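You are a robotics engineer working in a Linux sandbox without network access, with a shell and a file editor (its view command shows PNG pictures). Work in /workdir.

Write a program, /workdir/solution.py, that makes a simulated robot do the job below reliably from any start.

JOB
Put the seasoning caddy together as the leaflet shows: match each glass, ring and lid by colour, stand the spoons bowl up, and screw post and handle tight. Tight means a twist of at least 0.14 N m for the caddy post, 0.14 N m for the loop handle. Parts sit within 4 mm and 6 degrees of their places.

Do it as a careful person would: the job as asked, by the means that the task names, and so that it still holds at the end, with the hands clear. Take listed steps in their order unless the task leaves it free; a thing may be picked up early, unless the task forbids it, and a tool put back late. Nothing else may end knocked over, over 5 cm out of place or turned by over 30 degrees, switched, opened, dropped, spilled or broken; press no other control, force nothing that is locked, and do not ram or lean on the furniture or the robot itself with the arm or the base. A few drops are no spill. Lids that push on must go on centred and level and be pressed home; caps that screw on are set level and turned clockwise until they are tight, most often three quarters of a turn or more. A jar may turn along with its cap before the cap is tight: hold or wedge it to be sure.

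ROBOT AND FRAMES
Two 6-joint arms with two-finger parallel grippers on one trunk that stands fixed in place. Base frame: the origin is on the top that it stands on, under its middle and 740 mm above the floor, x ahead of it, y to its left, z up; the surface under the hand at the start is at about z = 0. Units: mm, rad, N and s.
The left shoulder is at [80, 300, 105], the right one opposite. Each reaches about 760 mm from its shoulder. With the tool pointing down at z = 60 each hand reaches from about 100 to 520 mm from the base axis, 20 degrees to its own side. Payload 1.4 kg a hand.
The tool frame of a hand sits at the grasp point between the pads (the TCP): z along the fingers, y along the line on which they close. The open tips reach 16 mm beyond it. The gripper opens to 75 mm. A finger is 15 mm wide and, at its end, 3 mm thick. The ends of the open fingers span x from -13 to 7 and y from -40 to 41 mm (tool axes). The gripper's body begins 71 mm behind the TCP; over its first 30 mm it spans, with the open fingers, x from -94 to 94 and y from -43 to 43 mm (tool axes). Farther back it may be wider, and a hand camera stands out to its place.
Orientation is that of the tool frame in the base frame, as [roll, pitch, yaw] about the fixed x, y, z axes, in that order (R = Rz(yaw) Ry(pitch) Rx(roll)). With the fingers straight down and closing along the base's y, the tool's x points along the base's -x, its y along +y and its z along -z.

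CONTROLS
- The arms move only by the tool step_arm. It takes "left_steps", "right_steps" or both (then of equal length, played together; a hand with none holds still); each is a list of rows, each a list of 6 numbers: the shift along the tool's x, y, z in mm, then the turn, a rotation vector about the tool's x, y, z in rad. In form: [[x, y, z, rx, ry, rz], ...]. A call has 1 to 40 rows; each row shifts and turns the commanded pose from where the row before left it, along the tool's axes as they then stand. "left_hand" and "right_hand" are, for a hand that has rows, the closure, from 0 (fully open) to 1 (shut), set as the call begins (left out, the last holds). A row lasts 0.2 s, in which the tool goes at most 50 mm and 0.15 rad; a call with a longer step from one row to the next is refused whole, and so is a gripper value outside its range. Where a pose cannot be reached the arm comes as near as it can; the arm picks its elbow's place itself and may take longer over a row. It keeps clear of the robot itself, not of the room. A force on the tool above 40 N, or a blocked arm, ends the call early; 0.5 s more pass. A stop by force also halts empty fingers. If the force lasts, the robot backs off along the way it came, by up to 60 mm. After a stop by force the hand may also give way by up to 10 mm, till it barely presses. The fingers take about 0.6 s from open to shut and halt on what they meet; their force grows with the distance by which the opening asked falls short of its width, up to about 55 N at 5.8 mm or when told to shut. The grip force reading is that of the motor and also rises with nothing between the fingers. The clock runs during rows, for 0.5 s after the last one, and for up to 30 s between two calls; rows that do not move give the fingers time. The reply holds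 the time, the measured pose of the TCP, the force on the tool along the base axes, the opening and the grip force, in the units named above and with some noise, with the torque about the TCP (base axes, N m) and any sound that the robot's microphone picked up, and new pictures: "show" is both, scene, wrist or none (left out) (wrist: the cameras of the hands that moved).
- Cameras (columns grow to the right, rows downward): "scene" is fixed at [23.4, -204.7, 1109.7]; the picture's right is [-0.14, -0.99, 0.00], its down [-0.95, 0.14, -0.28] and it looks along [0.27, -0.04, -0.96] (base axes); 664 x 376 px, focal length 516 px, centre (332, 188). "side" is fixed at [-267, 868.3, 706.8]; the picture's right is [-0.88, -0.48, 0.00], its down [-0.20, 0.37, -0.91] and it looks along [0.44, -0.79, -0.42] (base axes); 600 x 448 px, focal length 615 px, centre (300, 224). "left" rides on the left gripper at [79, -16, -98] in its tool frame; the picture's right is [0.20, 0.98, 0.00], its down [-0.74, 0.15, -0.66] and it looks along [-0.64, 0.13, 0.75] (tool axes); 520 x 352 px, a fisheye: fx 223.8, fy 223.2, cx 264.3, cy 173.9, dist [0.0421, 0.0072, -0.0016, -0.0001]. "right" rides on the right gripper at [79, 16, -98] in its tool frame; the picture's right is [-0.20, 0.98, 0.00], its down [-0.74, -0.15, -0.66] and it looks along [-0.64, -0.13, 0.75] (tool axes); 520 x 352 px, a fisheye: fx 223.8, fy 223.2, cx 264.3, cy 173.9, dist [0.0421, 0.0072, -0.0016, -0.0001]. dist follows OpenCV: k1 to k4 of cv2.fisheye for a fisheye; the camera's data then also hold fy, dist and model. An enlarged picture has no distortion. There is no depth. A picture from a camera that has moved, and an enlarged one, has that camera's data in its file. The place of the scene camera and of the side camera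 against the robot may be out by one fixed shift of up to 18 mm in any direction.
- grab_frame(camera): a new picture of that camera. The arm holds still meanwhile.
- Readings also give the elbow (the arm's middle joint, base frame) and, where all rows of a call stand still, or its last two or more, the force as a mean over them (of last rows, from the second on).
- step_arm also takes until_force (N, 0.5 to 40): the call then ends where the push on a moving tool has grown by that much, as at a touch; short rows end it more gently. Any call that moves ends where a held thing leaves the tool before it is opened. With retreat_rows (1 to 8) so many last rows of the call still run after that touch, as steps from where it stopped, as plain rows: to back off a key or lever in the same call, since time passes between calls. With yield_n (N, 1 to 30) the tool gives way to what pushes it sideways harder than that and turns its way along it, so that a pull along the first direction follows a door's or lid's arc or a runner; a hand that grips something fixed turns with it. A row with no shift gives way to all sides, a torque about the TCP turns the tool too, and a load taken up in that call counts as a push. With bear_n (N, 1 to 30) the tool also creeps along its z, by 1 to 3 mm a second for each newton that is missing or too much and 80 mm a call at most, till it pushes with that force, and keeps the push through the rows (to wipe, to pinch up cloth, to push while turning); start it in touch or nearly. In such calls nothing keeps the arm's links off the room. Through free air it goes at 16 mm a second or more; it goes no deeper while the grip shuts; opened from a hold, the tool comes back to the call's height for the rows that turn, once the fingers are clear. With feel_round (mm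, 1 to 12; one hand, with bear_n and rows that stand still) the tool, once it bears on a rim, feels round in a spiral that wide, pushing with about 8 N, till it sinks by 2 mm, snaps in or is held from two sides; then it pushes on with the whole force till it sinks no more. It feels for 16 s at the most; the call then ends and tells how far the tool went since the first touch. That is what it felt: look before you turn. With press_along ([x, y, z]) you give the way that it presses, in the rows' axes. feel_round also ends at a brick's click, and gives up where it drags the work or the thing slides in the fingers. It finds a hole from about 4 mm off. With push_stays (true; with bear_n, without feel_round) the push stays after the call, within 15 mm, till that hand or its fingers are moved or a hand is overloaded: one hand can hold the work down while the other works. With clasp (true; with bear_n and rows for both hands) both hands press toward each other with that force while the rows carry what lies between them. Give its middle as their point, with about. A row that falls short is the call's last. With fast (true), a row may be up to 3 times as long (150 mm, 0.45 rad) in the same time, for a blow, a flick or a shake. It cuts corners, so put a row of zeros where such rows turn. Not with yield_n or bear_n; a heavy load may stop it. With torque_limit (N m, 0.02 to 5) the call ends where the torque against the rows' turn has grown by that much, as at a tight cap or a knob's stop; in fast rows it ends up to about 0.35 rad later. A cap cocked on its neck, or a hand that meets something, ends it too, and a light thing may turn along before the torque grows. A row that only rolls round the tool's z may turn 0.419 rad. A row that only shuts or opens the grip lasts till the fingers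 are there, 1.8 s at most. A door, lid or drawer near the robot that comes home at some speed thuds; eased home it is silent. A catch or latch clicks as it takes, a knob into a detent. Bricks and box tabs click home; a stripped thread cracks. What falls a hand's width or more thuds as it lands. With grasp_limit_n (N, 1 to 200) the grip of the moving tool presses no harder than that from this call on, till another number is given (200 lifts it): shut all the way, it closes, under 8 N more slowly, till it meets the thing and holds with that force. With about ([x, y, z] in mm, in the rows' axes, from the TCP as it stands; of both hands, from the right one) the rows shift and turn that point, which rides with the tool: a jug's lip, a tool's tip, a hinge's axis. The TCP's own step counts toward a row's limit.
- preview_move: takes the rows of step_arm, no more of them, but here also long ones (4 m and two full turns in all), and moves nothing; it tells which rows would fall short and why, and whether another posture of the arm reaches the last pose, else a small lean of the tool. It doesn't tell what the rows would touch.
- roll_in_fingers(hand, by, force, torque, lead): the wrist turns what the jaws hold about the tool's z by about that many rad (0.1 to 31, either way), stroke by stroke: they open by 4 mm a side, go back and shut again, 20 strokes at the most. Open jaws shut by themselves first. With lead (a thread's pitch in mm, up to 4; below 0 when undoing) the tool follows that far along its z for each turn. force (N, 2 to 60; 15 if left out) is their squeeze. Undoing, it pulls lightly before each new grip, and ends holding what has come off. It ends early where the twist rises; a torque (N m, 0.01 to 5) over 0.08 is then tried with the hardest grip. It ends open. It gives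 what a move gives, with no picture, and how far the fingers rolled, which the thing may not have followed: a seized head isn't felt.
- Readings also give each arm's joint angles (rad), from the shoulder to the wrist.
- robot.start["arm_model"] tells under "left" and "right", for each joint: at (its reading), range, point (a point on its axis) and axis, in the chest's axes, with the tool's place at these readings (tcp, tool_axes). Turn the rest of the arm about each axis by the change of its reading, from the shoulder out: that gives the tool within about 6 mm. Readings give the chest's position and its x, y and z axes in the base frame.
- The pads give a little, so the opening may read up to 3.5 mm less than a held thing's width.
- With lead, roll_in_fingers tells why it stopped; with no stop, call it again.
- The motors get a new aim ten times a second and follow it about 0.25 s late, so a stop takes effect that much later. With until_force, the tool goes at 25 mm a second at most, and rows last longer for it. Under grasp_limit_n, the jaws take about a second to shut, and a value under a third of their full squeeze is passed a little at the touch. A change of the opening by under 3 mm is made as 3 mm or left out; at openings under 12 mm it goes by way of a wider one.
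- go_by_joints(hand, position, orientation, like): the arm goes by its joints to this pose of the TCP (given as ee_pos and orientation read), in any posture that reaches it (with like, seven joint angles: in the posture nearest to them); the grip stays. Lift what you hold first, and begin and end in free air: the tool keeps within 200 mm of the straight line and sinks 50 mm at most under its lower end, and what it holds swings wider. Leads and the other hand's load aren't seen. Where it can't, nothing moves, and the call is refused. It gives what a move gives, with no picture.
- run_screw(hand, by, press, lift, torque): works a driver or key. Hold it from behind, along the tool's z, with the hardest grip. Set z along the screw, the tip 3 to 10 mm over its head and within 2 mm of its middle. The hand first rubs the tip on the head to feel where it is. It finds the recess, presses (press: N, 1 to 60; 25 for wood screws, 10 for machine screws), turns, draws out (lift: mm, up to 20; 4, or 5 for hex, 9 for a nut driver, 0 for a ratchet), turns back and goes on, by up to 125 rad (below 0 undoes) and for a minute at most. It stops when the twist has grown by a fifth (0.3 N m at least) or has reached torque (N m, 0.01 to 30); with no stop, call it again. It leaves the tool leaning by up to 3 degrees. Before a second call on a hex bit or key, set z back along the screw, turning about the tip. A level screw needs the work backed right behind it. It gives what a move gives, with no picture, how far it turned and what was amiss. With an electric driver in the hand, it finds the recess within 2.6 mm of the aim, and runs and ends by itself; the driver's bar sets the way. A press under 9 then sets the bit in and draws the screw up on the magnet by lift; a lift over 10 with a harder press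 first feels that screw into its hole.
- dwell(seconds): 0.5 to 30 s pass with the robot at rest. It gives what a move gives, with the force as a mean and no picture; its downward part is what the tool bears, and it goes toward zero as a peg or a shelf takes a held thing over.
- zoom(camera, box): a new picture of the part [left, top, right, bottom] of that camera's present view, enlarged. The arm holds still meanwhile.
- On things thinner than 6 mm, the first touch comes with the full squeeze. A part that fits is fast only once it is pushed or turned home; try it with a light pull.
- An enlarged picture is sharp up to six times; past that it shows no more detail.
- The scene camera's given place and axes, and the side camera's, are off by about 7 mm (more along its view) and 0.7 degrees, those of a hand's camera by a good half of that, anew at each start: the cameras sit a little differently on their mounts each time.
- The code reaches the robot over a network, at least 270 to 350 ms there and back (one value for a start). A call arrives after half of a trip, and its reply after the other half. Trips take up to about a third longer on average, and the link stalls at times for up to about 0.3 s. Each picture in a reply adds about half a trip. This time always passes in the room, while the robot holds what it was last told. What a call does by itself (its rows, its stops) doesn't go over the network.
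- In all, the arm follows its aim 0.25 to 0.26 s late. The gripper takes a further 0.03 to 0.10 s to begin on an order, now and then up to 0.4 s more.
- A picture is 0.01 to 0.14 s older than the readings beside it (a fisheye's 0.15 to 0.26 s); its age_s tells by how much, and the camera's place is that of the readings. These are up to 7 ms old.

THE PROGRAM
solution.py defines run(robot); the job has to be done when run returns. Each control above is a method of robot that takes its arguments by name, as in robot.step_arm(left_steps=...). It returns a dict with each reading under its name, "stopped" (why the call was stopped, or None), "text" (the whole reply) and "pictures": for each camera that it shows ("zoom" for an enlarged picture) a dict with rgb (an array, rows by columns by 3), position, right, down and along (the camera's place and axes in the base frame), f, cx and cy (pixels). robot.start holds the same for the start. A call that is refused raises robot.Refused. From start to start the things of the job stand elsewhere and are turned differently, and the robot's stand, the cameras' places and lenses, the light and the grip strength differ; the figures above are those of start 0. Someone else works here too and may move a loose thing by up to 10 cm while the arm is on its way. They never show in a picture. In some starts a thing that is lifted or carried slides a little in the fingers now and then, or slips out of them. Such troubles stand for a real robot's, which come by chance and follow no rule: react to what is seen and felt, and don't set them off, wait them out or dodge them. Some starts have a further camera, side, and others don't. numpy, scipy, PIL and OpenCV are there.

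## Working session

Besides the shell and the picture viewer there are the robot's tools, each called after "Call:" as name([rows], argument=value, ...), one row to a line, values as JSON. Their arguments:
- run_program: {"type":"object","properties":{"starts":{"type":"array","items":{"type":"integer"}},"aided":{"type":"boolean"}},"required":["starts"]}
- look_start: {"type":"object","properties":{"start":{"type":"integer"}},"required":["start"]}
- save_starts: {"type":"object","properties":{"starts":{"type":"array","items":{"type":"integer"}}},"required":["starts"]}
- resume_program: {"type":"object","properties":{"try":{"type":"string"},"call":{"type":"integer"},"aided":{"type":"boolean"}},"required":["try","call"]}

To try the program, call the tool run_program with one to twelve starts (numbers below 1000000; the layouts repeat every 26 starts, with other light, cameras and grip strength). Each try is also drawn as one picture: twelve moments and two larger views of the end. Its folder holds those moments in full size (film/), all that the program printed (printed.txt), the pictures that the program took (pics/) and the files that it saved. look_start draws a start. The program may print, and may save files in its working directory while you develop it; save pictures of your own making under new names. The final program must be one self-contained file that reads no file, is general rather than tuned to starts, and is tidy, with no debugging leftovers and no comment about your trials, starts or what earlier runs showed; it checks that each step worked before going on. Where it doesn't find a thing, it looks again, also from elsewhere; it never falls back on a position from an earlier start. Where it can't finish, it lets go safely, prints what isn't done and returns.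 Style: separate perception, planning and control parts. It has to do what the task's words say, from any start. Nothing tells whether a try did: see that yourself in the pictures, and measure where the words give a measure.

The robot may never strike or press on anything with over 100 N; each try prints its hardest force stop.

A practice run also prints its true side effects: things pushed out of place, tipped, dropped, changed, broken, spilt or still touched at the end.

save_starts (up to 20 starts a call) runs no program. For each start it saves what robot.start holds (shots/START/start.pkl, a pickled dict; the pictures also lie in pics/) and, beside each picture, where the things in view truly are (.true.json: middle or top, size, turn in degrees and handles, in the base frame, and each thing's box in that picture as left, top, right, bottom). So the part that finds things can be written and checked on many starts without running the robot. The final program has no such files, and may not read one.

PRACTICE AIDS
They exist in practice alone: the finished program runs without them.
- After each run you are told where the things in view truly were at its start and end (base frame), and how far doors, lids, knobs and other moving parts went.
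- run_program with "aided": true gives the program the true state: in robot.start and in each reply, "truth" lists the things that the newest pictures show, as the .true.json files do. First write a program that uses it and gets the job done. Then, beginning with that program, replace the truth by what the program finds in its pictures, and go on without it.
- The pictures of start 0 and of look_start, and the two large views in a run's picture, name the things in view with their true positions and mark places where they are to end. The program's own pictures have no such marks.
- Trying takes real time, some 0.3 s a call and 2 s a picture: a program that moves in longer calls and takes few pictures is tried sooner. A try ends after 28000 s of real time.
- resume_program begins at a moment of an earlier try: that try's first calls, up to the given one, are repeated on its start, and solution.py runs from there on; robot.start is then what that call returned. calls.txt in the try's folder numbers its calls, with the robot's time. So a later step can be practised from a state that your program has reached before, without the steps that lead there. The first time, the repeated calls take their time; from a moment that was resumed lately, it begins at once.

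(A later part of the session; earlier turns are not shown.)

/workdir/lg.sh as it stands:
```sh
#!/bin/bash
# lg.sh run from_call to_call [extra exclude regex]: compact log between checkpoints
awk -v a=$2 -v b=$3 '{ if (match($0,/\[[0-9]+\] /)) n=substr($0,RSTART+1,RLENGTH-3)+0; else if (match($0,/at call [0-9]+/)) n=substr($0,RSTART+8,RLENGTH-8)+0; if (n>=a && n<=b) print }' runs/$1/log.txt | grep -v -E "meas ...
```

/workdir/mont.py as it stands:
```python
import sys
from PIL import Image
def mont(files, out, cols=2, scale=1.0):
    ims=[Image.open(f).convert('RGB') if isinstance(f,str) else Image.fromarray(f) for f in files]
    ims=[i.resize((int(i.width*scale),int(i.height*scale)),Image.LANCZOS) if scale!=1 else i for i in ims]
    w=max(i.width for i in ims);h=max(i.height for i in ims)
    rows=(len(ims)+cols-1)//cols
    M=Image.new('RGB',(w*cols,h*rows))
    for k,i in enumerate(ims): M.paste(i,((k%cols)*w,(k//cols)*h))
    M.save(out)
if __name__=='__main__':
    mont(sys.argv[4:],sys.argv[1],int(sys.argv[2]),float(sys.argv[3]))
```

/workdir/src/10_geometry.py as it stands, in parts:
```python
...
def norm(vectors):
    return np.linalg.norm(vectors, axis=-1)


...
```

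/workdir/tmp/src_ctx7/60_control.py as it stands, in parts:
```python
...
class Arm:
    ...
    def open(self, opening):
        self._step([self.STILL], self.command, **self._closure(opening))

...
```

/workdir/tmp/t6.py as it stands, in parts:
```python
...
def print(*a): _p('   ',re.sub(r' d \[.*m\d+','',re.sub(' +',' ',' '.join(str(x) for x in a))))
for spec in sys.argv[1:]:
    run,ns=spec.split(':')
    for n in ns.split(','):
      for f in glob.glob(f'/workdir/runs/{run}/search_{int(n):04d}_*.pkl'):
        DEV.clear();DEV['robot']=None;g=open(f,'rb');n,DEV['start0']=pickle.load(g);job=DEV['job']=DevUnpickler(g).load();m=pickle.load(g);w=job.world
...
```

```bash
cd /workdir && for r in 026_start4 026_start11; do echo "#### $r"; awk '/checkpoint spoon/{f=1} f' runs/$r/log.txt | grep -E "spoon [0-9]:|pressed|pick|Trouble" | sed -E 's/ +/ /g; s/ d \[[^]]*\] \[[^]]*\]//; s/ c \[.*\] m/ m/; s/Grip.*//' | grep -A3 "pressed to [12]" | cut -c1-130; done; python3 - <<'E'
import glob,re
import numpy as np
q=[]
for f in sorted(glob.glob('runs/02[1-4]_*/log.txt')):
    for m in re.finditer(r'pressed to [12]\d\.\d\n(?:.*\n){1,12}?.*measure \w+ spoon \d: (\w+) q ([\d. ]+) d',open(f).read()): q.append(max(map(float,m[2].split())))
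print(np.sort(q))
E
```

```text
#### 026_start4
pressed to 23.0 -3
 [69] measure right spoon 4: ok q 0.24 0.50 m17 slant 21.1 T[ 391 -151 47] y62 t61 err[ 7.2 14.4 25. ]
pick spoon 3 right 
 [72] measure right spoon 3: ok q 0.82 m0 slant 1.6 T[ 303 -503 63] y-69 t0 err[-1.7 -9.7 -0.3]
--
pressed to 15.0 0
 [100] measure right spoon 3: ok q 0.78 m1 slant 0.2 T[ 412 -131 78] y4 t0 err[ 6.5 -5. -0.7]
pick spoon 2 right 
 [103] measure right spoon 2: ok q 0.76 m1 slant 2.3 T[ 247 -525 63] y-69 t0 err[-1.3 -7. -0.1]
--
pressed to 28.8 3
 [139] measure right spoon 2: ok q 0.73 m4 slant 0.9 T[342 -68 99] y47 t16 err[10.9 -3.5 -1. ]
pressed to 20.4 -3
 [142] measure right spoon 2: NO q 0.32 0.37 m10 slant 0.2 T[329 -80 47] y-16 t61 err[30.9 12.8 30.6]
Trouble: the spoon 2 is not seen where it should be.
 [154] measure right spoon 2: ok q 0.26 0.35 m27 slant 31.1 T[329 -80 47] y-16 t61 err[ 2. -7.3 21.7]
--
pressed to 16.3 0
 [186] measure right spoon 1: ok q 0.67 m2 slant 0.4 T[353 -62 78] y41 t0 err[ 4.1 -6.3 -0.4]
pick spoon 4 right 
 [189] measure right spoon 4: ok q 0.36 0.32 m10 slant 19.4 T[ 412 -131 78] y4 t0 err[-18.1 -5. -8.6]
--
pressed to 23.2 0
 [219] measure right spoon 4: ok q 0.82 m2 slant 0.7 T[ 387 -157 45] y105 t64 err[-44.3 -39.2 32.5]
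Trouble: no hand can bring the spoon 2 to its place.
Trouble: no hand can bring the spoon 2 to its place.
#### 026_start11
pressed to 25.3 0
 [63] measure right spoon 4: ok q 0.71 m5 slant 3.0 T[301 89 78] y-114 t0 err[ 8.7 -12.6 -0.8]
pick spoon 3 right 
 [66] measure right spoon 3: ok q 0.90 m0 slant 0.7 T[ 393 -439 63] y-120 t0 err[-22.3 -20.3 -0.3]
--
pressed to 28.8 -3
 [103] measure right spoon 3: ok q 0.80 m4 slant 0.8 T[376 36 103] y-117 t31 err[ 5.2 -14.2 1.4]
pressed to 27.0 5.5
 [105] measure right spoon 3: ok q 0.71 m1 slant 0.8 T[378 38 101] y-116 t35 err[ 5.8 -14.2 1.2]
pressed to 24.8 5.5
 [109] measure right spoon 3: ok q 0.14 0.47 m16 slant 22.3 T[301 89 78] y-114 t0 err[ 47.3 -80.6 -5.2]
pick spoon 2 right 
 [112] measure right spoon 2: ok q 0.91 m0 slant 1.2 T[ 341 -409 63] y-120 t0 err[-20. -16. -0.3]
--
pressed to 15.3 3
 [143] measure right spoon 2: ok q 0.81 m2 slant 1.3 T[366 26 78] y-157 t0 err[ 3.7 -13.4 -0.8]
pick spoon 1 right 
 [146] measure right spoon 1: ok q 0.81 m1 slant 1.3 T[ 289 -379 63] y-120 t0 err[-17.7 -10.9 -0.2]
--
pressed to 14.2 0
 [170] measure right spoon 1: ok q 0.82 m1 slant 1.2 T[238 23 78] y-121 t0 err[ 4.1 -6.9 0.2]
Trouble: no hand can bring the spoon 3 to its place.
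Trouble: no hand can bring the spoon 3 to its place.
[0.28 0.64 0.64 0.67 0.69 0.69 0.69 0.7  0.71 0.71 0.71 0.72 0.73 0.73
 0.74 0.74 0.74 0.75 0.75 0.76 0.76 0.76 0.77 0.77 0.78 0.79 0.79 0.79
 0.8  0.81 0.81 0.82 0.85 0.85 0.85 0.86 0.88 0.91]
```

```bash
cd /workdir && W=170 ./lg.sh 026_start4 186 222 'measure (red|green|white|yellow|ring|foot)' | grep -vE "lid:|foot:|frame:" | cut -c1-170 | head -30; python3 mont.py tmp/m.png 3 0.8 runs/026_start4/v0189.jpg runs/026_start4/v02{0,1}*.jpg 2>/dev/null; ls runs/026_start4/v0{18,19,20,21}*.jpg | tr '\n' ' '
```

```text
 [186] right spoon 1: q 0.67 d [-0.7 0.2 0.2] [-0.1 0.2 -10.5] m2 s0.4 T[353 -62 78] y41 t0 err[4.1 -6.3 -0.4]
offset [-0.51 0.14 -0.04] s0.4
== checkpoint spoon 4 at call 186, clock 452.4, real 645
pick spoon 4 right G(0, 0, 52),8.7 2 0 20.1
 [189] right spoon 4: q 0.36 0.32 d [-0.1 -3.1 -0.8] [-1.4 -2.6 0.3] m10 s19.4 T[412 -131 78] y4 t0 err[-18.1 -5. -8.6]
 [192] right spoon 4: q 0.57 0.65 d [0.2 -2.7 0.2] [-2.2 -5.7 11.8] m3 s17.2 T[412 -131 78] y4 t0 err[-15.3 -2.4 -8.3]
grip error [0.07 -0.89 3.33 0.01 0.01 -0.]
width 6.9 43.7
 [197] right spoon 4: NO q 0.27 0.29 d [9. -3.5 -8.4] [3.6 -0.6 -2.8] m8 s17.1 T[409 -134 120] y-5 t0 err[-13.6 -0.7 -7.7]
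 [200] right spoon 4: q 0.36 0.58 d [-2.3 4.7 -1.8] [12.9 -0.9 0.2] m6 s13.0 T[327 -171 135] y143 t17 err[19.9 -28.3 -6.2]
offset [-5.01 6.13 52.78] s13.0
 [203] right spoon 4: q 0.43 0.61 d [5.8 -10.2 -7.1] [-4.7 0.8 0.5] m5 s4.9 T[322 -162 116] y145 t30 err[23.8 -34.8 -7.1]
offset [3.21 -6.06 31.6] s4.9
 [206] right spoon 4: q 0.56 0.61 d [-3.7 5.4 -0.3] [2.1 0.7 -3.] m4 s2.5 T[318 -161 126] y143 t26 err[20.8 -31.1 -9.4]
offset [-7.68 4.67 39.11] s2.5
 [208] right spoon 4: q 0.66 d [1.1 -1.5 0.5] [-0.7 0.2 0.] m5 s1.0 T[321 -164 123] y143 t28 err[21.7 -32.1 -8.1]
offset [-1.65 -1.51 37.37] s1.0
 [211] right spoon 4: q 0.61 d [2. -2.5 0.2] [-1. 0.3 -0.2] m13 s1.0 T[319 -163 124] y143 t27 err[22.7 -33.5 -7.7]
offset [-2.13 -1.88 38.83] s1.0
BIAS 0
 [215] right spoon 4: q 0.39 0.46 d [-4.6 4.1 2.8] [1.7 2.1 0.2] m4 s2.5 T[318 -161 107] y143 t26 err[21.6 -29.4 -6.3]
offset [-7.05 5.74 23.21] s2.5
pressed to 23.2 0
 [219] right spoon 4: q 0.82 d [-0.5 -0.5 0.1] [-0.6 -0.8 12.9] m2 s0.7 T[387 -157 45] y105 t64 err[-44.3 -39.2 32.5]
offset [-0.41 -0.32 0.] s0.7
== checkpoint spoon 2 at call 219, clock 559.0, real 817
Trouble: no hand can bring the spoon 2 to its place.
runs/026_start4/v0181.jpg runs/026_start4/v0183.jpg runs/026_start4/v0186.jpg runs/026_start4/v0189.jpg runs/026_start4/v0192.jpg runs/026_start4/v0197.jpg runs/026_start4/v0200.jpg runs/026_start4/v0203.jpg runs/026_start4/v0206.jpg runs/026_start4/v0208.jpg runs/026_start4/v0211.jpg runs/026_start4/v0215.jpg runs/026_start4/v0219.jpg 
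```

View /workdir/tmp/m.png

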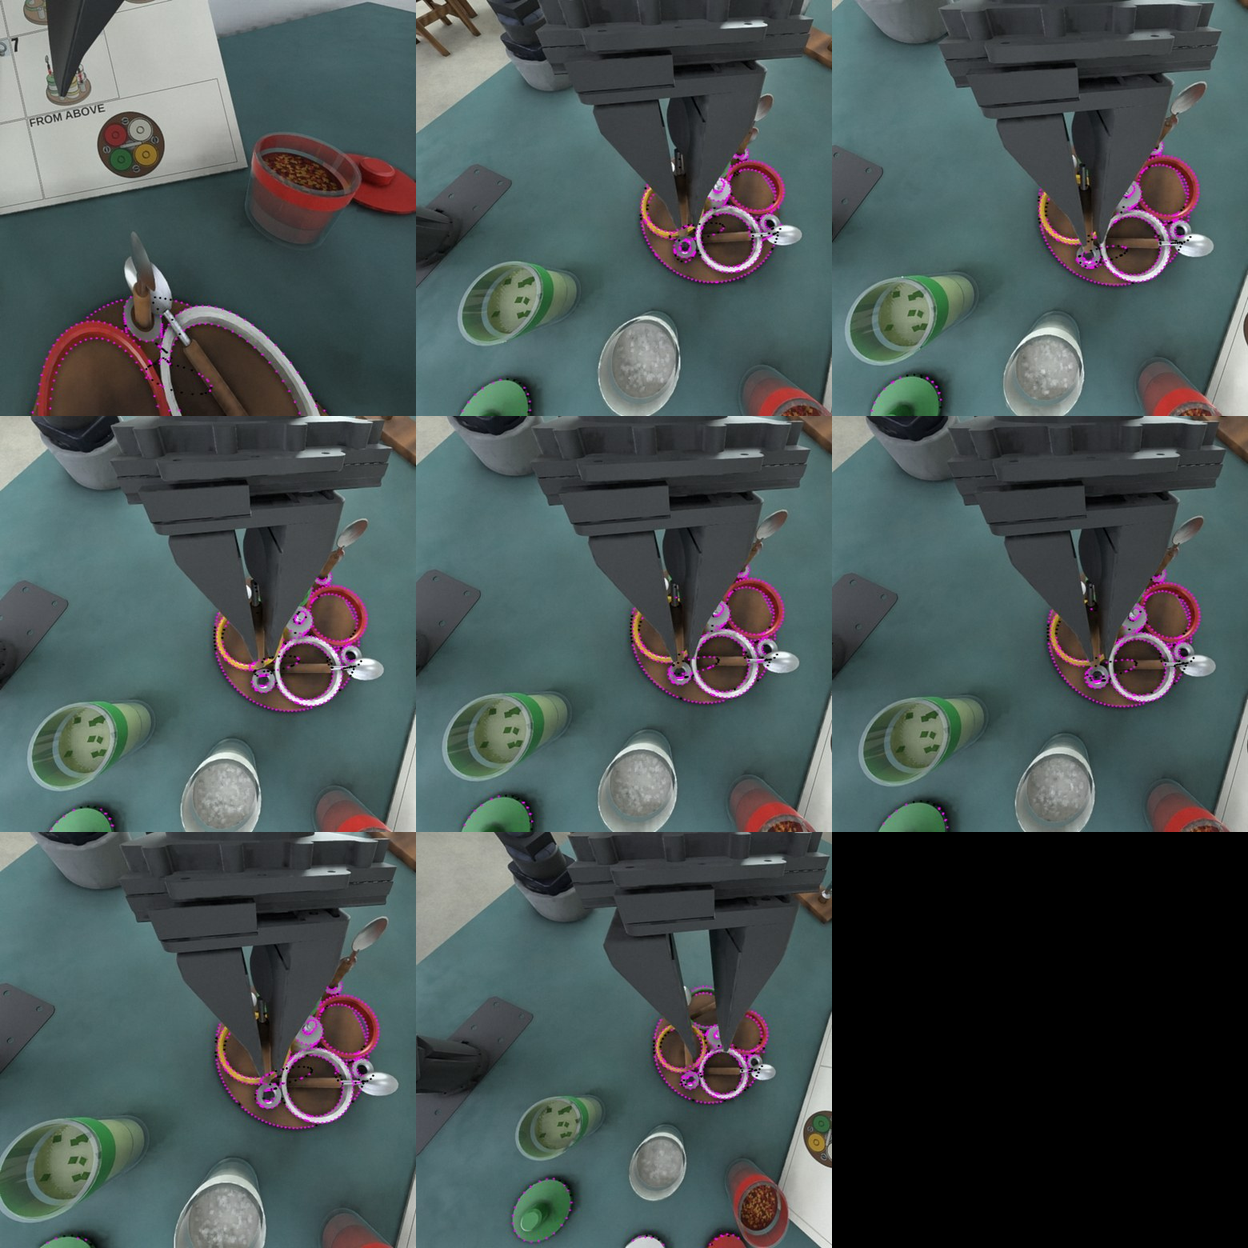

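```bash
cd /workdir && python3 - <<'E'
import glob,re,collections
import numpy as np
Q=collections.defaultdict(list)
for f in sorted(glob.glob('runs/02[1-5]_*/log.txt')):
    run=f.split('/')[1]
    for m in re.finditer(r'\[(\d+)\] (measure|search) (\w+) ([a-z 0-9]+): (\w+) q ([\d. ]+) (?:c .*? )?d .*err\[(.*)\]',open(f).read()):
        k=re.sub(r'\d|red |green |white |yellow ','',m[4]).strip()
        if k=='spoon rack' or m[3]=='scene': continue
        e=np.array(m[7].split(),float);Q[k].append((max(map(float,m[6].split())),run[:3]+run[9:],int(m[1]),m[5],round(np.linalg.norm(e[:2])),round(e[2])))
for k,v in Q.items():
    q=np.array([x[0] for x in v]);print(k,len(q),np.histogram(q,[0,.3,.35,.4,.45,.5,.55,.6,.7,1.01])[0])
print([x for x in sorted(Q['spoon']) if .25<x[0]<.64])
E
```

```text
ring frame 1386 [  38    3    7    4   16   18   15   69 1216]
foot 1423 [ 130    1    4    4    5    9   15   26 1229]
post 585 [  4   1   0   0   0   1   0   8 571]
glass 848 [ 99  12  11  11   9  16  28 129 533]
lid 1577 [ 201   22   14   21   13   17    7   35 1247]
loop handle 350 [ 14  10  11   9   5   5   4  20 272]
spoon 445 [ 20   0   1   1   0   1   3  43 376]
[(0.26, '02212', 366, 'NO', 77, -6), (0.26, '0244', 908, 'NO', 91, -2), (0.27, '02212', 355, 'NO', 78, -6), (0.27, '0244', 906, 'NO', 92, -2), (0.28, '02212', 376, 'NO', 80, -6), (0.28, '0244', 895, 'NO', 91, -2), (0.39, '0244', 910, 'ok', 84, -4), (0.44, '02410', 693, 'ok', 45, -18), (0.54, '0220', 443, 'ok', 10, 2), (0.58, '0235', 705, 'ok', 9, -2), (0.59, '02212', 389, 'ok', 13, -1), (0.59, '0248', 766, 'ok', 8, -2), (0.6, '02410', 769, 'ok', 15, -2), (0.6, '02410', 771, 'ok', 15, -2), (0.61, '02410', 762, 'ok', 15, -3), (0.61, '0247', 995, 'ok', 7, -1), (0.61, '0248', 759, 'ok', 8, -3), (0.62, '02212', 309, 'ok',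 13, 0), (0.62, '0239', 589, 'ok', 11, -1), (0.62, '02410', 765, 'ok', 15, -3), (0.62, '02410', 767, 'ok', 15, -2), (0.63, '0244', 889, 'ok', 6, 0)]
```

```bash
cd /workdir; ls; wc -l src/*
```

```text
build.py
dev.py
devhooks.py
exp
lg.py
lg.sh
mont.py
pics
runs
shots
solution.py
src
start0
sub.py
tmp
   199 src/10_geometry.py
   261 src/20_shapes.py
   357 src/30_vision.py
   550 src/40_world.py
   579 src/50_plan.py
   172 src/60_control.py
   412 src/70_job.py
  2530 total
```

```bash
cd /workdir; cat src/70_job*
```

```text
# ======================================================================================
# The job
# ======================================================================================

HARDEST_GRIP, STEADYING_FORCE, TIGHT_TWIST, MOST_TURNS, ATTEMPTS = 60.0, 15.0, 0.22, 7, 12


class Job:
    def __init__(self, robot):
        self.world = World(robot)
        self.planner = Planner(self.world)
        self.arms = {hand: Arm(robot, self.world, hand) for hand in HANDS}
        self.parked, self.steps = set(), []

    @property
    def active(self):
        return [hand for hand in HANDS if hand not in self.parked]

    # ---- getting about and finding things ---------------------------------------------

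    def clear_view(self):
        """Lifts both hands from where they start and swings them out of the scene camera's view."""
        for hand, arm in self.arms.items():
            raised = self.planner.within_limits(hand, shift(z=30) @ arm.pose)
            high = shift(*raised[:2, 3], 230) @ attitude(heading_of(raised), 25 * DEG)
            arm.follow([raised, *self.planner.route(hand, self.planner.within_limits(hand, high),
                                                    self.planner.parking(hand))])
            self.world.calibrate_camera(hand)
            self.parked.add(hand)

    def park(self, arm):
        if arm.hand not in self.parked:
            arm.settle(self.planner.route(arm.hand, arm.pose, self.planner.parking(arm.hand)), 10.0, 180, rows=4)
            self.parked.add(arm.hand)

    def travel(self, arm, pose, opening=None):
        for other in self.arms.values():
            if other is not arm:
                self.park(other)
        self.parked.discard(arm.hand)
        arm.follow(self.planner.route(arm.hand, arm.pose, pose, arm.load), 180 if arm.load is None else 100)
        if opening is not None and abs(opening - arm.opening) > 3:
            arm.open(opening)

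    def look_around(self, wanted):
        """Goes on searching while any of these things is missing: with an arm moved, which may
        have hidden it from the scene camera, and with the camera of that hand."""
        eye = self.world.cameras["scene"].pose[:3, 3]
        hands = sorted(HANDS, key=lambda hand: norm(eye - KINEMATICS[hand].base))
        for index, hand in itertools.product(range(3), hands):
            for camera in ("scene", hand):
                if all(thing.sure for thing in wanted):
                    return
                if camera == "scene":
                    self.travel(self.arms[hand], self.planner.viewpoints(hand)[index], 75.0)
                self.world.survey(camera)

    def examine(self, part):
        """Takes close looks at a part from different sides; tells whether it is there."""
        eyes, seen = [], False
        while len(eyes) < 3 + seen and (outlook := self.planner.outlook(part, eyes, self.active)):
            hand, pose = outlook
            self.travel(self.arms[hand], pose, 75.0)
            eyes.append(self.world.cameras[hand].pose[:3, 3])
            if seen and self.world.look(hand, *part.chain()[::-1])[-1]:
                break
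            seen = self.world.identify(hand, part) or seen
        return seen

    def locate(self, part):
        """Makes sure where a part is that has gone astray."""
        if not self.examine(part):
            self.world.rule_out(part)
            for arm in self.arms.values():
                self.park(arm)
            self.world.survey()
            self.look_around([part])
            if not (part.sure and self.examine(part)):
                self.doubt(part)

    @staticmethod
    def doubt(thing):
        thing.sure = False
        raise Trouble(f"the {thing.name} is not seen where it should be")

    # ---- taking a part ----------------------------------------------------------------

    def gripping(self, part, pick, lift=0.0):
        """Tool pose for taking a part as it is now estimated, raised by a lift."""
        headings = pick.grip.headings(part.pose)
        heading = pick.heading + (0 if headings is None else wrap(headings[0] - pick.heading, math.pi))
        pose = shift(z=lift) @ grip_pose(pick.grip.place(part.pose), heading, pick.tilt)
        return self.planner.within_limits(pick.hand, pose)

    def sight(self, arm, part):
        """Looks at a part and at what it stands on."""
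        if not self.world.look(arm.hand, *part.chain()[::-1])[-1]:
            self.doubt(part)

    def overlook(self, part, pick):
        """Looks at a part from a little way off."""
        arm, opening = self.arms[pick.hand], pick.grip.pick_opening
        over = self.gripping(part, pick, pick.grip.overhang(part, part.pose))
        self.travel(arm, self.planner.lookout(arm.hand, over, opening, 80), opening)
        self.sight(arm, part)

    def approach(self, part, pick):
        """Brings the open fingers down round a part, looking twice on the way."""
        self.overlook(part, pick)
        arm, top = self.arms[pick.hand], pick.grip.overhang(part, part.pose)
        arm.settle(self.planner.route(arm.hand, arm.pose, self.gripping(part, pick, top + 12)), 2.0, 100)
        self.sight(arm, part)
        if norm(arm.pose[:2, 3] - self.gripping(part, pick)[:2, 3]) > 4:
            arm.follow([self.gripping(part, pick, top + 8)], 40)
        flat = pick.grip.place(part.pose)[2] < apply(part.pose, part.shape.points)[:, 2].min() + 15
        arm.lower(self.gripping(part, pick, -3.0 * flat))
        if flat:
            arm.bear_down(self.gripping(part, pick, -3.0), 3.0)
        print("grip error", step_between(self.gripping(part, pick), arm.pose))

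    def shut(self, arm, part, grip, squeeze):
        width = arm.close(squeeze)
        print("width", width, arm.reply[f"{arm.hand}_finger_force"])
        if not -4.5 < width - grip.width < 3:
            part.sure = False
            raise Trouble(f"the fingers shut to {width:.0f} mm on the {part.name}")

    def take(self, step, pick):
        part, arm = step.part, self.arms[pick.hand]
        print("pick", part.name, pick.hand, pick.grip, round(pick.heading / DEG), round(pick.tilt / DEG), round(pick.cost, 1))
        step.tried.append(pick)
        self.approach(part, pick)
        self.shut(arm, part, pick.grip, step.squeeze)
        lift = max(45.0, step.seat.depth + 10 if part.parent is step.seat.base else 0.0)
        self.world.gripped(arm.hand, part, pick.grip)
        arm.load, arm.grip, arm.bearing, step.offers = part, pick.grip, 0.0, 0
        arm.follow(self.planner.within_limits(arm.hand, shift(z=np.linspace(0, lift, 5)[1:]) @ arm.pose), 50)
        self.world.look(arm.hand, part)
        return arm

    # ---- setting a part down ----------------------------------------------------------

    @staticmethod
    def holding(arm, seat, spin, height):
        """Tool pose that holds the load this far over its seat."""
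        return seat.pose(spin, height) @ inverse(arm.load.local)

    def inspect(self, arm, seat, part):
        """Looks at a part and its seat, and gives its height over the seat. A held part may be hidden."""
        *landmarks, seen = self.world.look(arm.hand, *seat.landmarks, part)
        if False in landmarks and True not in landmarks:
            self.doubt(seat.base.chain()[-1])
        if not seen and not part.held:
            self.doubt(part)
        print("offset", part.pose[:3, 3] - seat.position, "slant %.1f" % (slant_of(part.pose) / DEG), "force", arm.reply[f"{arm.hand}_contact_force"])
        return part.pose[2, 3] - seat.pose()[2, 3]

    def line_up(self, arm, seat, spin):
        self.travel(arm, self.planner.hover(arm.hand, arm.load, seat, spin))
        self.inspect(arm, seat, arm.load)
        for _ in range(4):
            if self.planner.reach(arm.hand, self.holding(arm, seat, spin, seat.depth + 5)) < 0:
                raise Trouble(f"the {arm.load.name} cannot be held upright over its place")
            arm.settle([self.holding(arm, seat, spin, seat.depth + 5)], seat.tolerance)
            self.inspect(arm, seat, arm.load)
            goal, pose = seat.pose(spin), arm.load.pose
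            if norm((pose - goal)[:2, 3]) < 1.3 * seat.tolerance and slant_of(inverse(goal) @ pose) < 2.5 * DEG:
                return

    def insert(self, arm, seat, spin):
        """Brings the load down into its seat, feeling round for the way in where it stops short."""
        home = THREAD_START * seat.threaded
        for more, radius in ((0, 0), (2, 2.5), (5, 4.5)):
            if radius:
                arm.wiggle(self.holding(arm, seat, spin, height - 3), radius, 3.0)
            arm.press(self.holding(arm, seat, spin, home), seat.push + more)
            height = self.inspect(arm, seat, arm.load)
            print("pressed to %.1f" % height)
            if height < home + 2.5 or seat.base is None and more:
                return
        raise Trouble(f"the {arm.load.name} stops {height - home:.0f} mm short of its place")

    def feed(self, arm, seat, spin):
        """Lowers a slender load part way into its seat. Where it meets the rim it is lifted, looked
        at and offered farther out or nearer, the direction that the camera judges worst."""
        part, aim = arm.load, seat
        for offset in (0, 3, -3, 5.5, -5.5):
            if offset:
                ahead = turn("z", heading_of(arm.pose) - yaw_of(seat.base.pose))[:3, 0]
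                aim = replace(seat, place=tuple(seat.place + offset * ahead))
                arm.follow(self.planner.rise(arm.hand, arm.pose, part), 60)
                self.world.look(arm.hand, part)
                self.line_up(arm, aim, spin)
            arm.follow([self.holding(arm, aim, spin, seat.drop - 3)], 25, until_force=5, may_stop=True)
            height = self.inspect(arm, seat, part)
            print("pressed to %.1f" % height, offset)
            if height < seat.drop + 7 and norm(part.pose[:2, 3] - seat.position[:2]) < 9:
                return
            self.world.jolted(part, arm.grip)
        raise Trouble(f"the {part.name} does not go into its place")

    def withdraw(self, arm, part, grip):
        """Lifts the open fingers clear of a part."""
        lifts = np.linspace(5, grip.overhang(part, part.pose) + 25, 5)
        arm.follow(self.planner.within_limits(arm.hand, shift(z=lifts) @ arm.pose), 60)

    def release(self, arm, seat):
        part = arm.load
        arm.relax()
        arm.open(arm.grip.release_opening)
        arm.load = None
        self.world.let_go(arm.hand, part, seat)
        self.withdraw(arm, part, arm.grip)
        self.inspect(arm, seat, part)

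    def set_down(self, arm, seats):
        """Puts the load on the first of these seats to which the hand can bring it."""
        for seat in seats:
            spin = self.planner.spin(arm.hand, arm.load, arm.grip, seat)
            if spin is not None:
                self.line_up(arm, seat, spin)
                (self.feed if seat.drop else self.insert)(arm, seat, spin)
                return self.release(arm, seat)
        raise Trouble(f"there is no place for the {arm.load.name}")

    def bring(self, step):
        """Brings a part to its seat or to a better place on the table. That is also where it goes
        to be gripped anew if it does not get into its seat."""
        part, seat = step.part, step.seat
        arm = next((arm for arm in self.arms.values() if arm.load is part), None)
        if arm is None:
            pick, seat = self.planner.plan(step)
            arm = self.take(step, pick)
        step.offers += 1
        first = [seat] if step.offers < 3 else []
        self.set_down(arm, itertools.chain(first, self.planner.table_seats(part), [step.seat]))

    # ---- screwing ---------------------------------------------------------------------

    @staticmethod
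    def regrip(step, swing):
        """The grip and heading that leave the most room for turning."""
        def heading(grip):
            suited = grip.headings(step.part.pose)
            return swing.first + (0 if suited is None else 0.1 - (swing.first + 0.1 - suited[0]) % math.pi)

        grip = max(step.standing, key=heading)
        return grip, heading(grip)

    @staticmethod
    def round_about(part, grip, start, end):
        """Tool poses about a part's axis from one (heading, tilt) to another."""
        headings, tilts = np.linspace(start, end, 2 + int(norm(np.subtract(end, start)) / (5 * DEG))).T
        return grip_pose(grip.place(part.pose), headings, tilts)

    def stroke(self, step, swing, stance, speed):
        """Goes back round a part with open fingers, grips it and turns it clockwise. Gives the
        angle turned, the stance at the end, and whether the twist stopped it."""
        part, arm, (grip, heading) = step.part, self.arms[swing.entry.hand], self.regrip(step, swing)
        arm.settle(self.round_about(part, grip, stance, (heading, swing.tilt)), 3.0, 400,
                   tries=1, rows=4, fast=True)
        self.shut(arm, part, grip, HARDEST_GRIP)
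        before = heading_of(arm.pose)
        path = self.round_about(part, grip, (heading, swing.tilt), (swing.last, swing.tilt))
        weight = 9.81 * sum(thing.mass for thing in self.world.things if self.world.foot in thing.chain())
        arm.bear_down(path[0], max(3.0, STEADYING_FORCE - weight))
        print("bearing", arm.reply[f"{arm.hand}_contact_force"], arm.reply[f"{arm.hand}_wrist_torque"])
        stopped = arm.follow(path, speed, torque_limit=TIGHT_TWIST, may_stop=True, steady=True)
        turned = 1 - wrap(heading_of(arm.pose) - before + 1)
        print("stroke turned %.0f" % (turned / DEG), stopped, "torque", arm.reply[f"{arm.hand}_wrist_torque"], "force", arm.reply[f"{arm.hand}_contact_force"])
        arm.relax()
        arm.open(swing.entry.grip.pick_opening)
        self.world.screwed(part, turned)
        return turned, (heading - turned, swing.tilt), stopped

    def screw(self, step):
        """Turns a seated part until the twist has twice stopped the hand, with the part right down."""
        part, swing = step.part, self.planner.swing(step.part, step.standing, self.active)
        print("swing", swing.entry.hand, np.array([swing.tilt, swing.first, swing.last, swing.entry.heading, swing.entry.tilt]) / DEG)
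        arm, grip = self.arms[swing.entry.hand], swing.entry.grip
        entry, stance = (swing.entry.heading, swing.entry.tilt), (swing.entry.heading, swing.tilt)
        self.approach(part, swing.entry)
        arm.follow(self.round_about(part, grip, entry, stance))
        snug, tight, total = False, False, 0.0
        while not tight and total < MOST_TURNS * 2 * math.pi:
            turned, stance, stopped = self.stroke(step, swing, stance, 100 if snug else 210)
            down = self.inspect(arm, step.seat, part) < 1.5
            snug, tight = stopped and down, stopped and down and snug and turned < 30 * DEG
            total += max(turned, 1.0)
        back = (swing.entry.heading, swing.tilt)
        arm.follow([*self.round_about(part, grip, stance, back), *self.round_about(part, grip, back, entry)], 200)
        self.withdraw(arm, part, grip)
        if not tight:
            raise Trouble(f"the {part.name} does not get tight")

    # ---- the whole job ----------------------------------------------------------------

    def back_off(self, arm, seat):
        """Takes the hand up from whatever it was doing; it keeps a load that it still has."""
        if arm.load is not None and not arm.still_holds():
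            self.world.lose(arm.hand, arm.load, seat)
            arm.load = None
        arm.relax()
        if arm.load is None:
            arm.open(min(75.0, arm.opening + 16))
        rise = self.planner.rise(arm.hand, arm.pose, arm.load)
        arm.follow(rise, 60)

    def recover(self, step):
        """After trouble: gets the hands clear and finds out anew where things are."""
        for arm in map(self.arms.get, self.active):
            self.back_off(arm, step.seat)
            if arm.load is None:
                self.park(arm)
            elif self.world.missing():
                self.travel(arm, self.planner.aside(arm.hand, arm.pose, arm.load))
            else:
                return
        astray = not step.part.sure
        self.world.survey()
        if astray and step.part.dropped or not step.part.sure:
            self.locate(step.part)

    def defer_fallen(self, step):
        """A spoon that has fallen over waits for the last tube, which is the easiest to get at."""
        for other in self.steps:
            if (other.part.shape is step.part.shape is SPOON and is_lying(step.part.pose) and not step.part.held
                    and not other.done and not is_lying(other.part.pose)):
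                step.part, other.part, step.tried = other.part, step.part, []

    def perform(self, step):
        """Fits one part, starting over after each trouble."""
        troubled = not step.part.sure
        for _ in range(ATTEMPTS):
            try:
                if troubled:
                    self.recover(step)
                troubled = False
                self.defer_fallen(step)
                if not step.seat.holds(step.part):
                    self.bring(step)
                if step.seat.holds(step.part):
                    if step.seat.threaded:
                        checkpoint("screw")
                        self.screw(step)
                    self.world.secured(step.part)
                    step.done = True
                    return
            except Trouble as trouble:
                print(f"Trouble: {trouble}.")
                troubled = True
        raise Trouble(f"the {step.part.name} could not be fitted")

    def begin(self):
        self.clear_view()
        self.world.survey()
        needed = [thing for thing in self.world.things if thing is not self.world.leaflet]
        self.look_around(needed)
        for thing in needed:
            if not thing.found:
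                raise Trouble(f"the {thing.name} is not found")
        self.steps = list(leaflet_steps(self.world))

    def review(self):
        """Looks the caddy over. A part on which nothing rests and which is not seen in its place
        counts as not done."""
        world = self.world
        unseen = [step for step in self.steps if all(thing.parent is not step.part for thing in world.things)]
        for hand in sorted(HANDS, key=self.parked.__contains__):
            for pose in self.planner.overviews(hand):
                if unseen:
                    self.travel(self.arms[hand], pose, 75.0)
                    seen = world.look(hand, world.foot, world.frame, *(step.part for step in unseen))[2:]
                    unseen = [step for step, there in zip(unseen, seen)
                              if not (there and step.seat.holds(step.part))]
        for step in unseen:
            step.done = step.part.sure = False

    def assemble(self):
        self.begin()
        for step in self.steps:
            self.perform(step)
        self.review()
        for step in self.steps:
            if not step.done:
                self.perform(step)

    def stand_down(self, arm):
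        """Puts down whatever a hand still holds and takes the hand away."""
        for _ in range(3):
            try:
                if arm.hand not in self.parked:
                    self.back_off(arm, None)
                    if arm.load is not None:
                        self.set_down(arm, self.planner.table_seats(arm.load))
                    self.park(arm)
            except Trouble as trouble:
                print(f"Trouble: {trouble}.")


def run(robot):
    job = Job(robot)
    try:
        job.assemble()
    except Trouble as trouble:
        print(f"Giving up: {trouble}.")
    for arm in job.arms.values():
        job.stand_down(arm)
    undone = [step.part.name for step in job.steps if not step.done] if job.steps else ["everything"]
    print(f"Not done: {', '.join(undone)}." if undone else "The caddy is assembled.")
```

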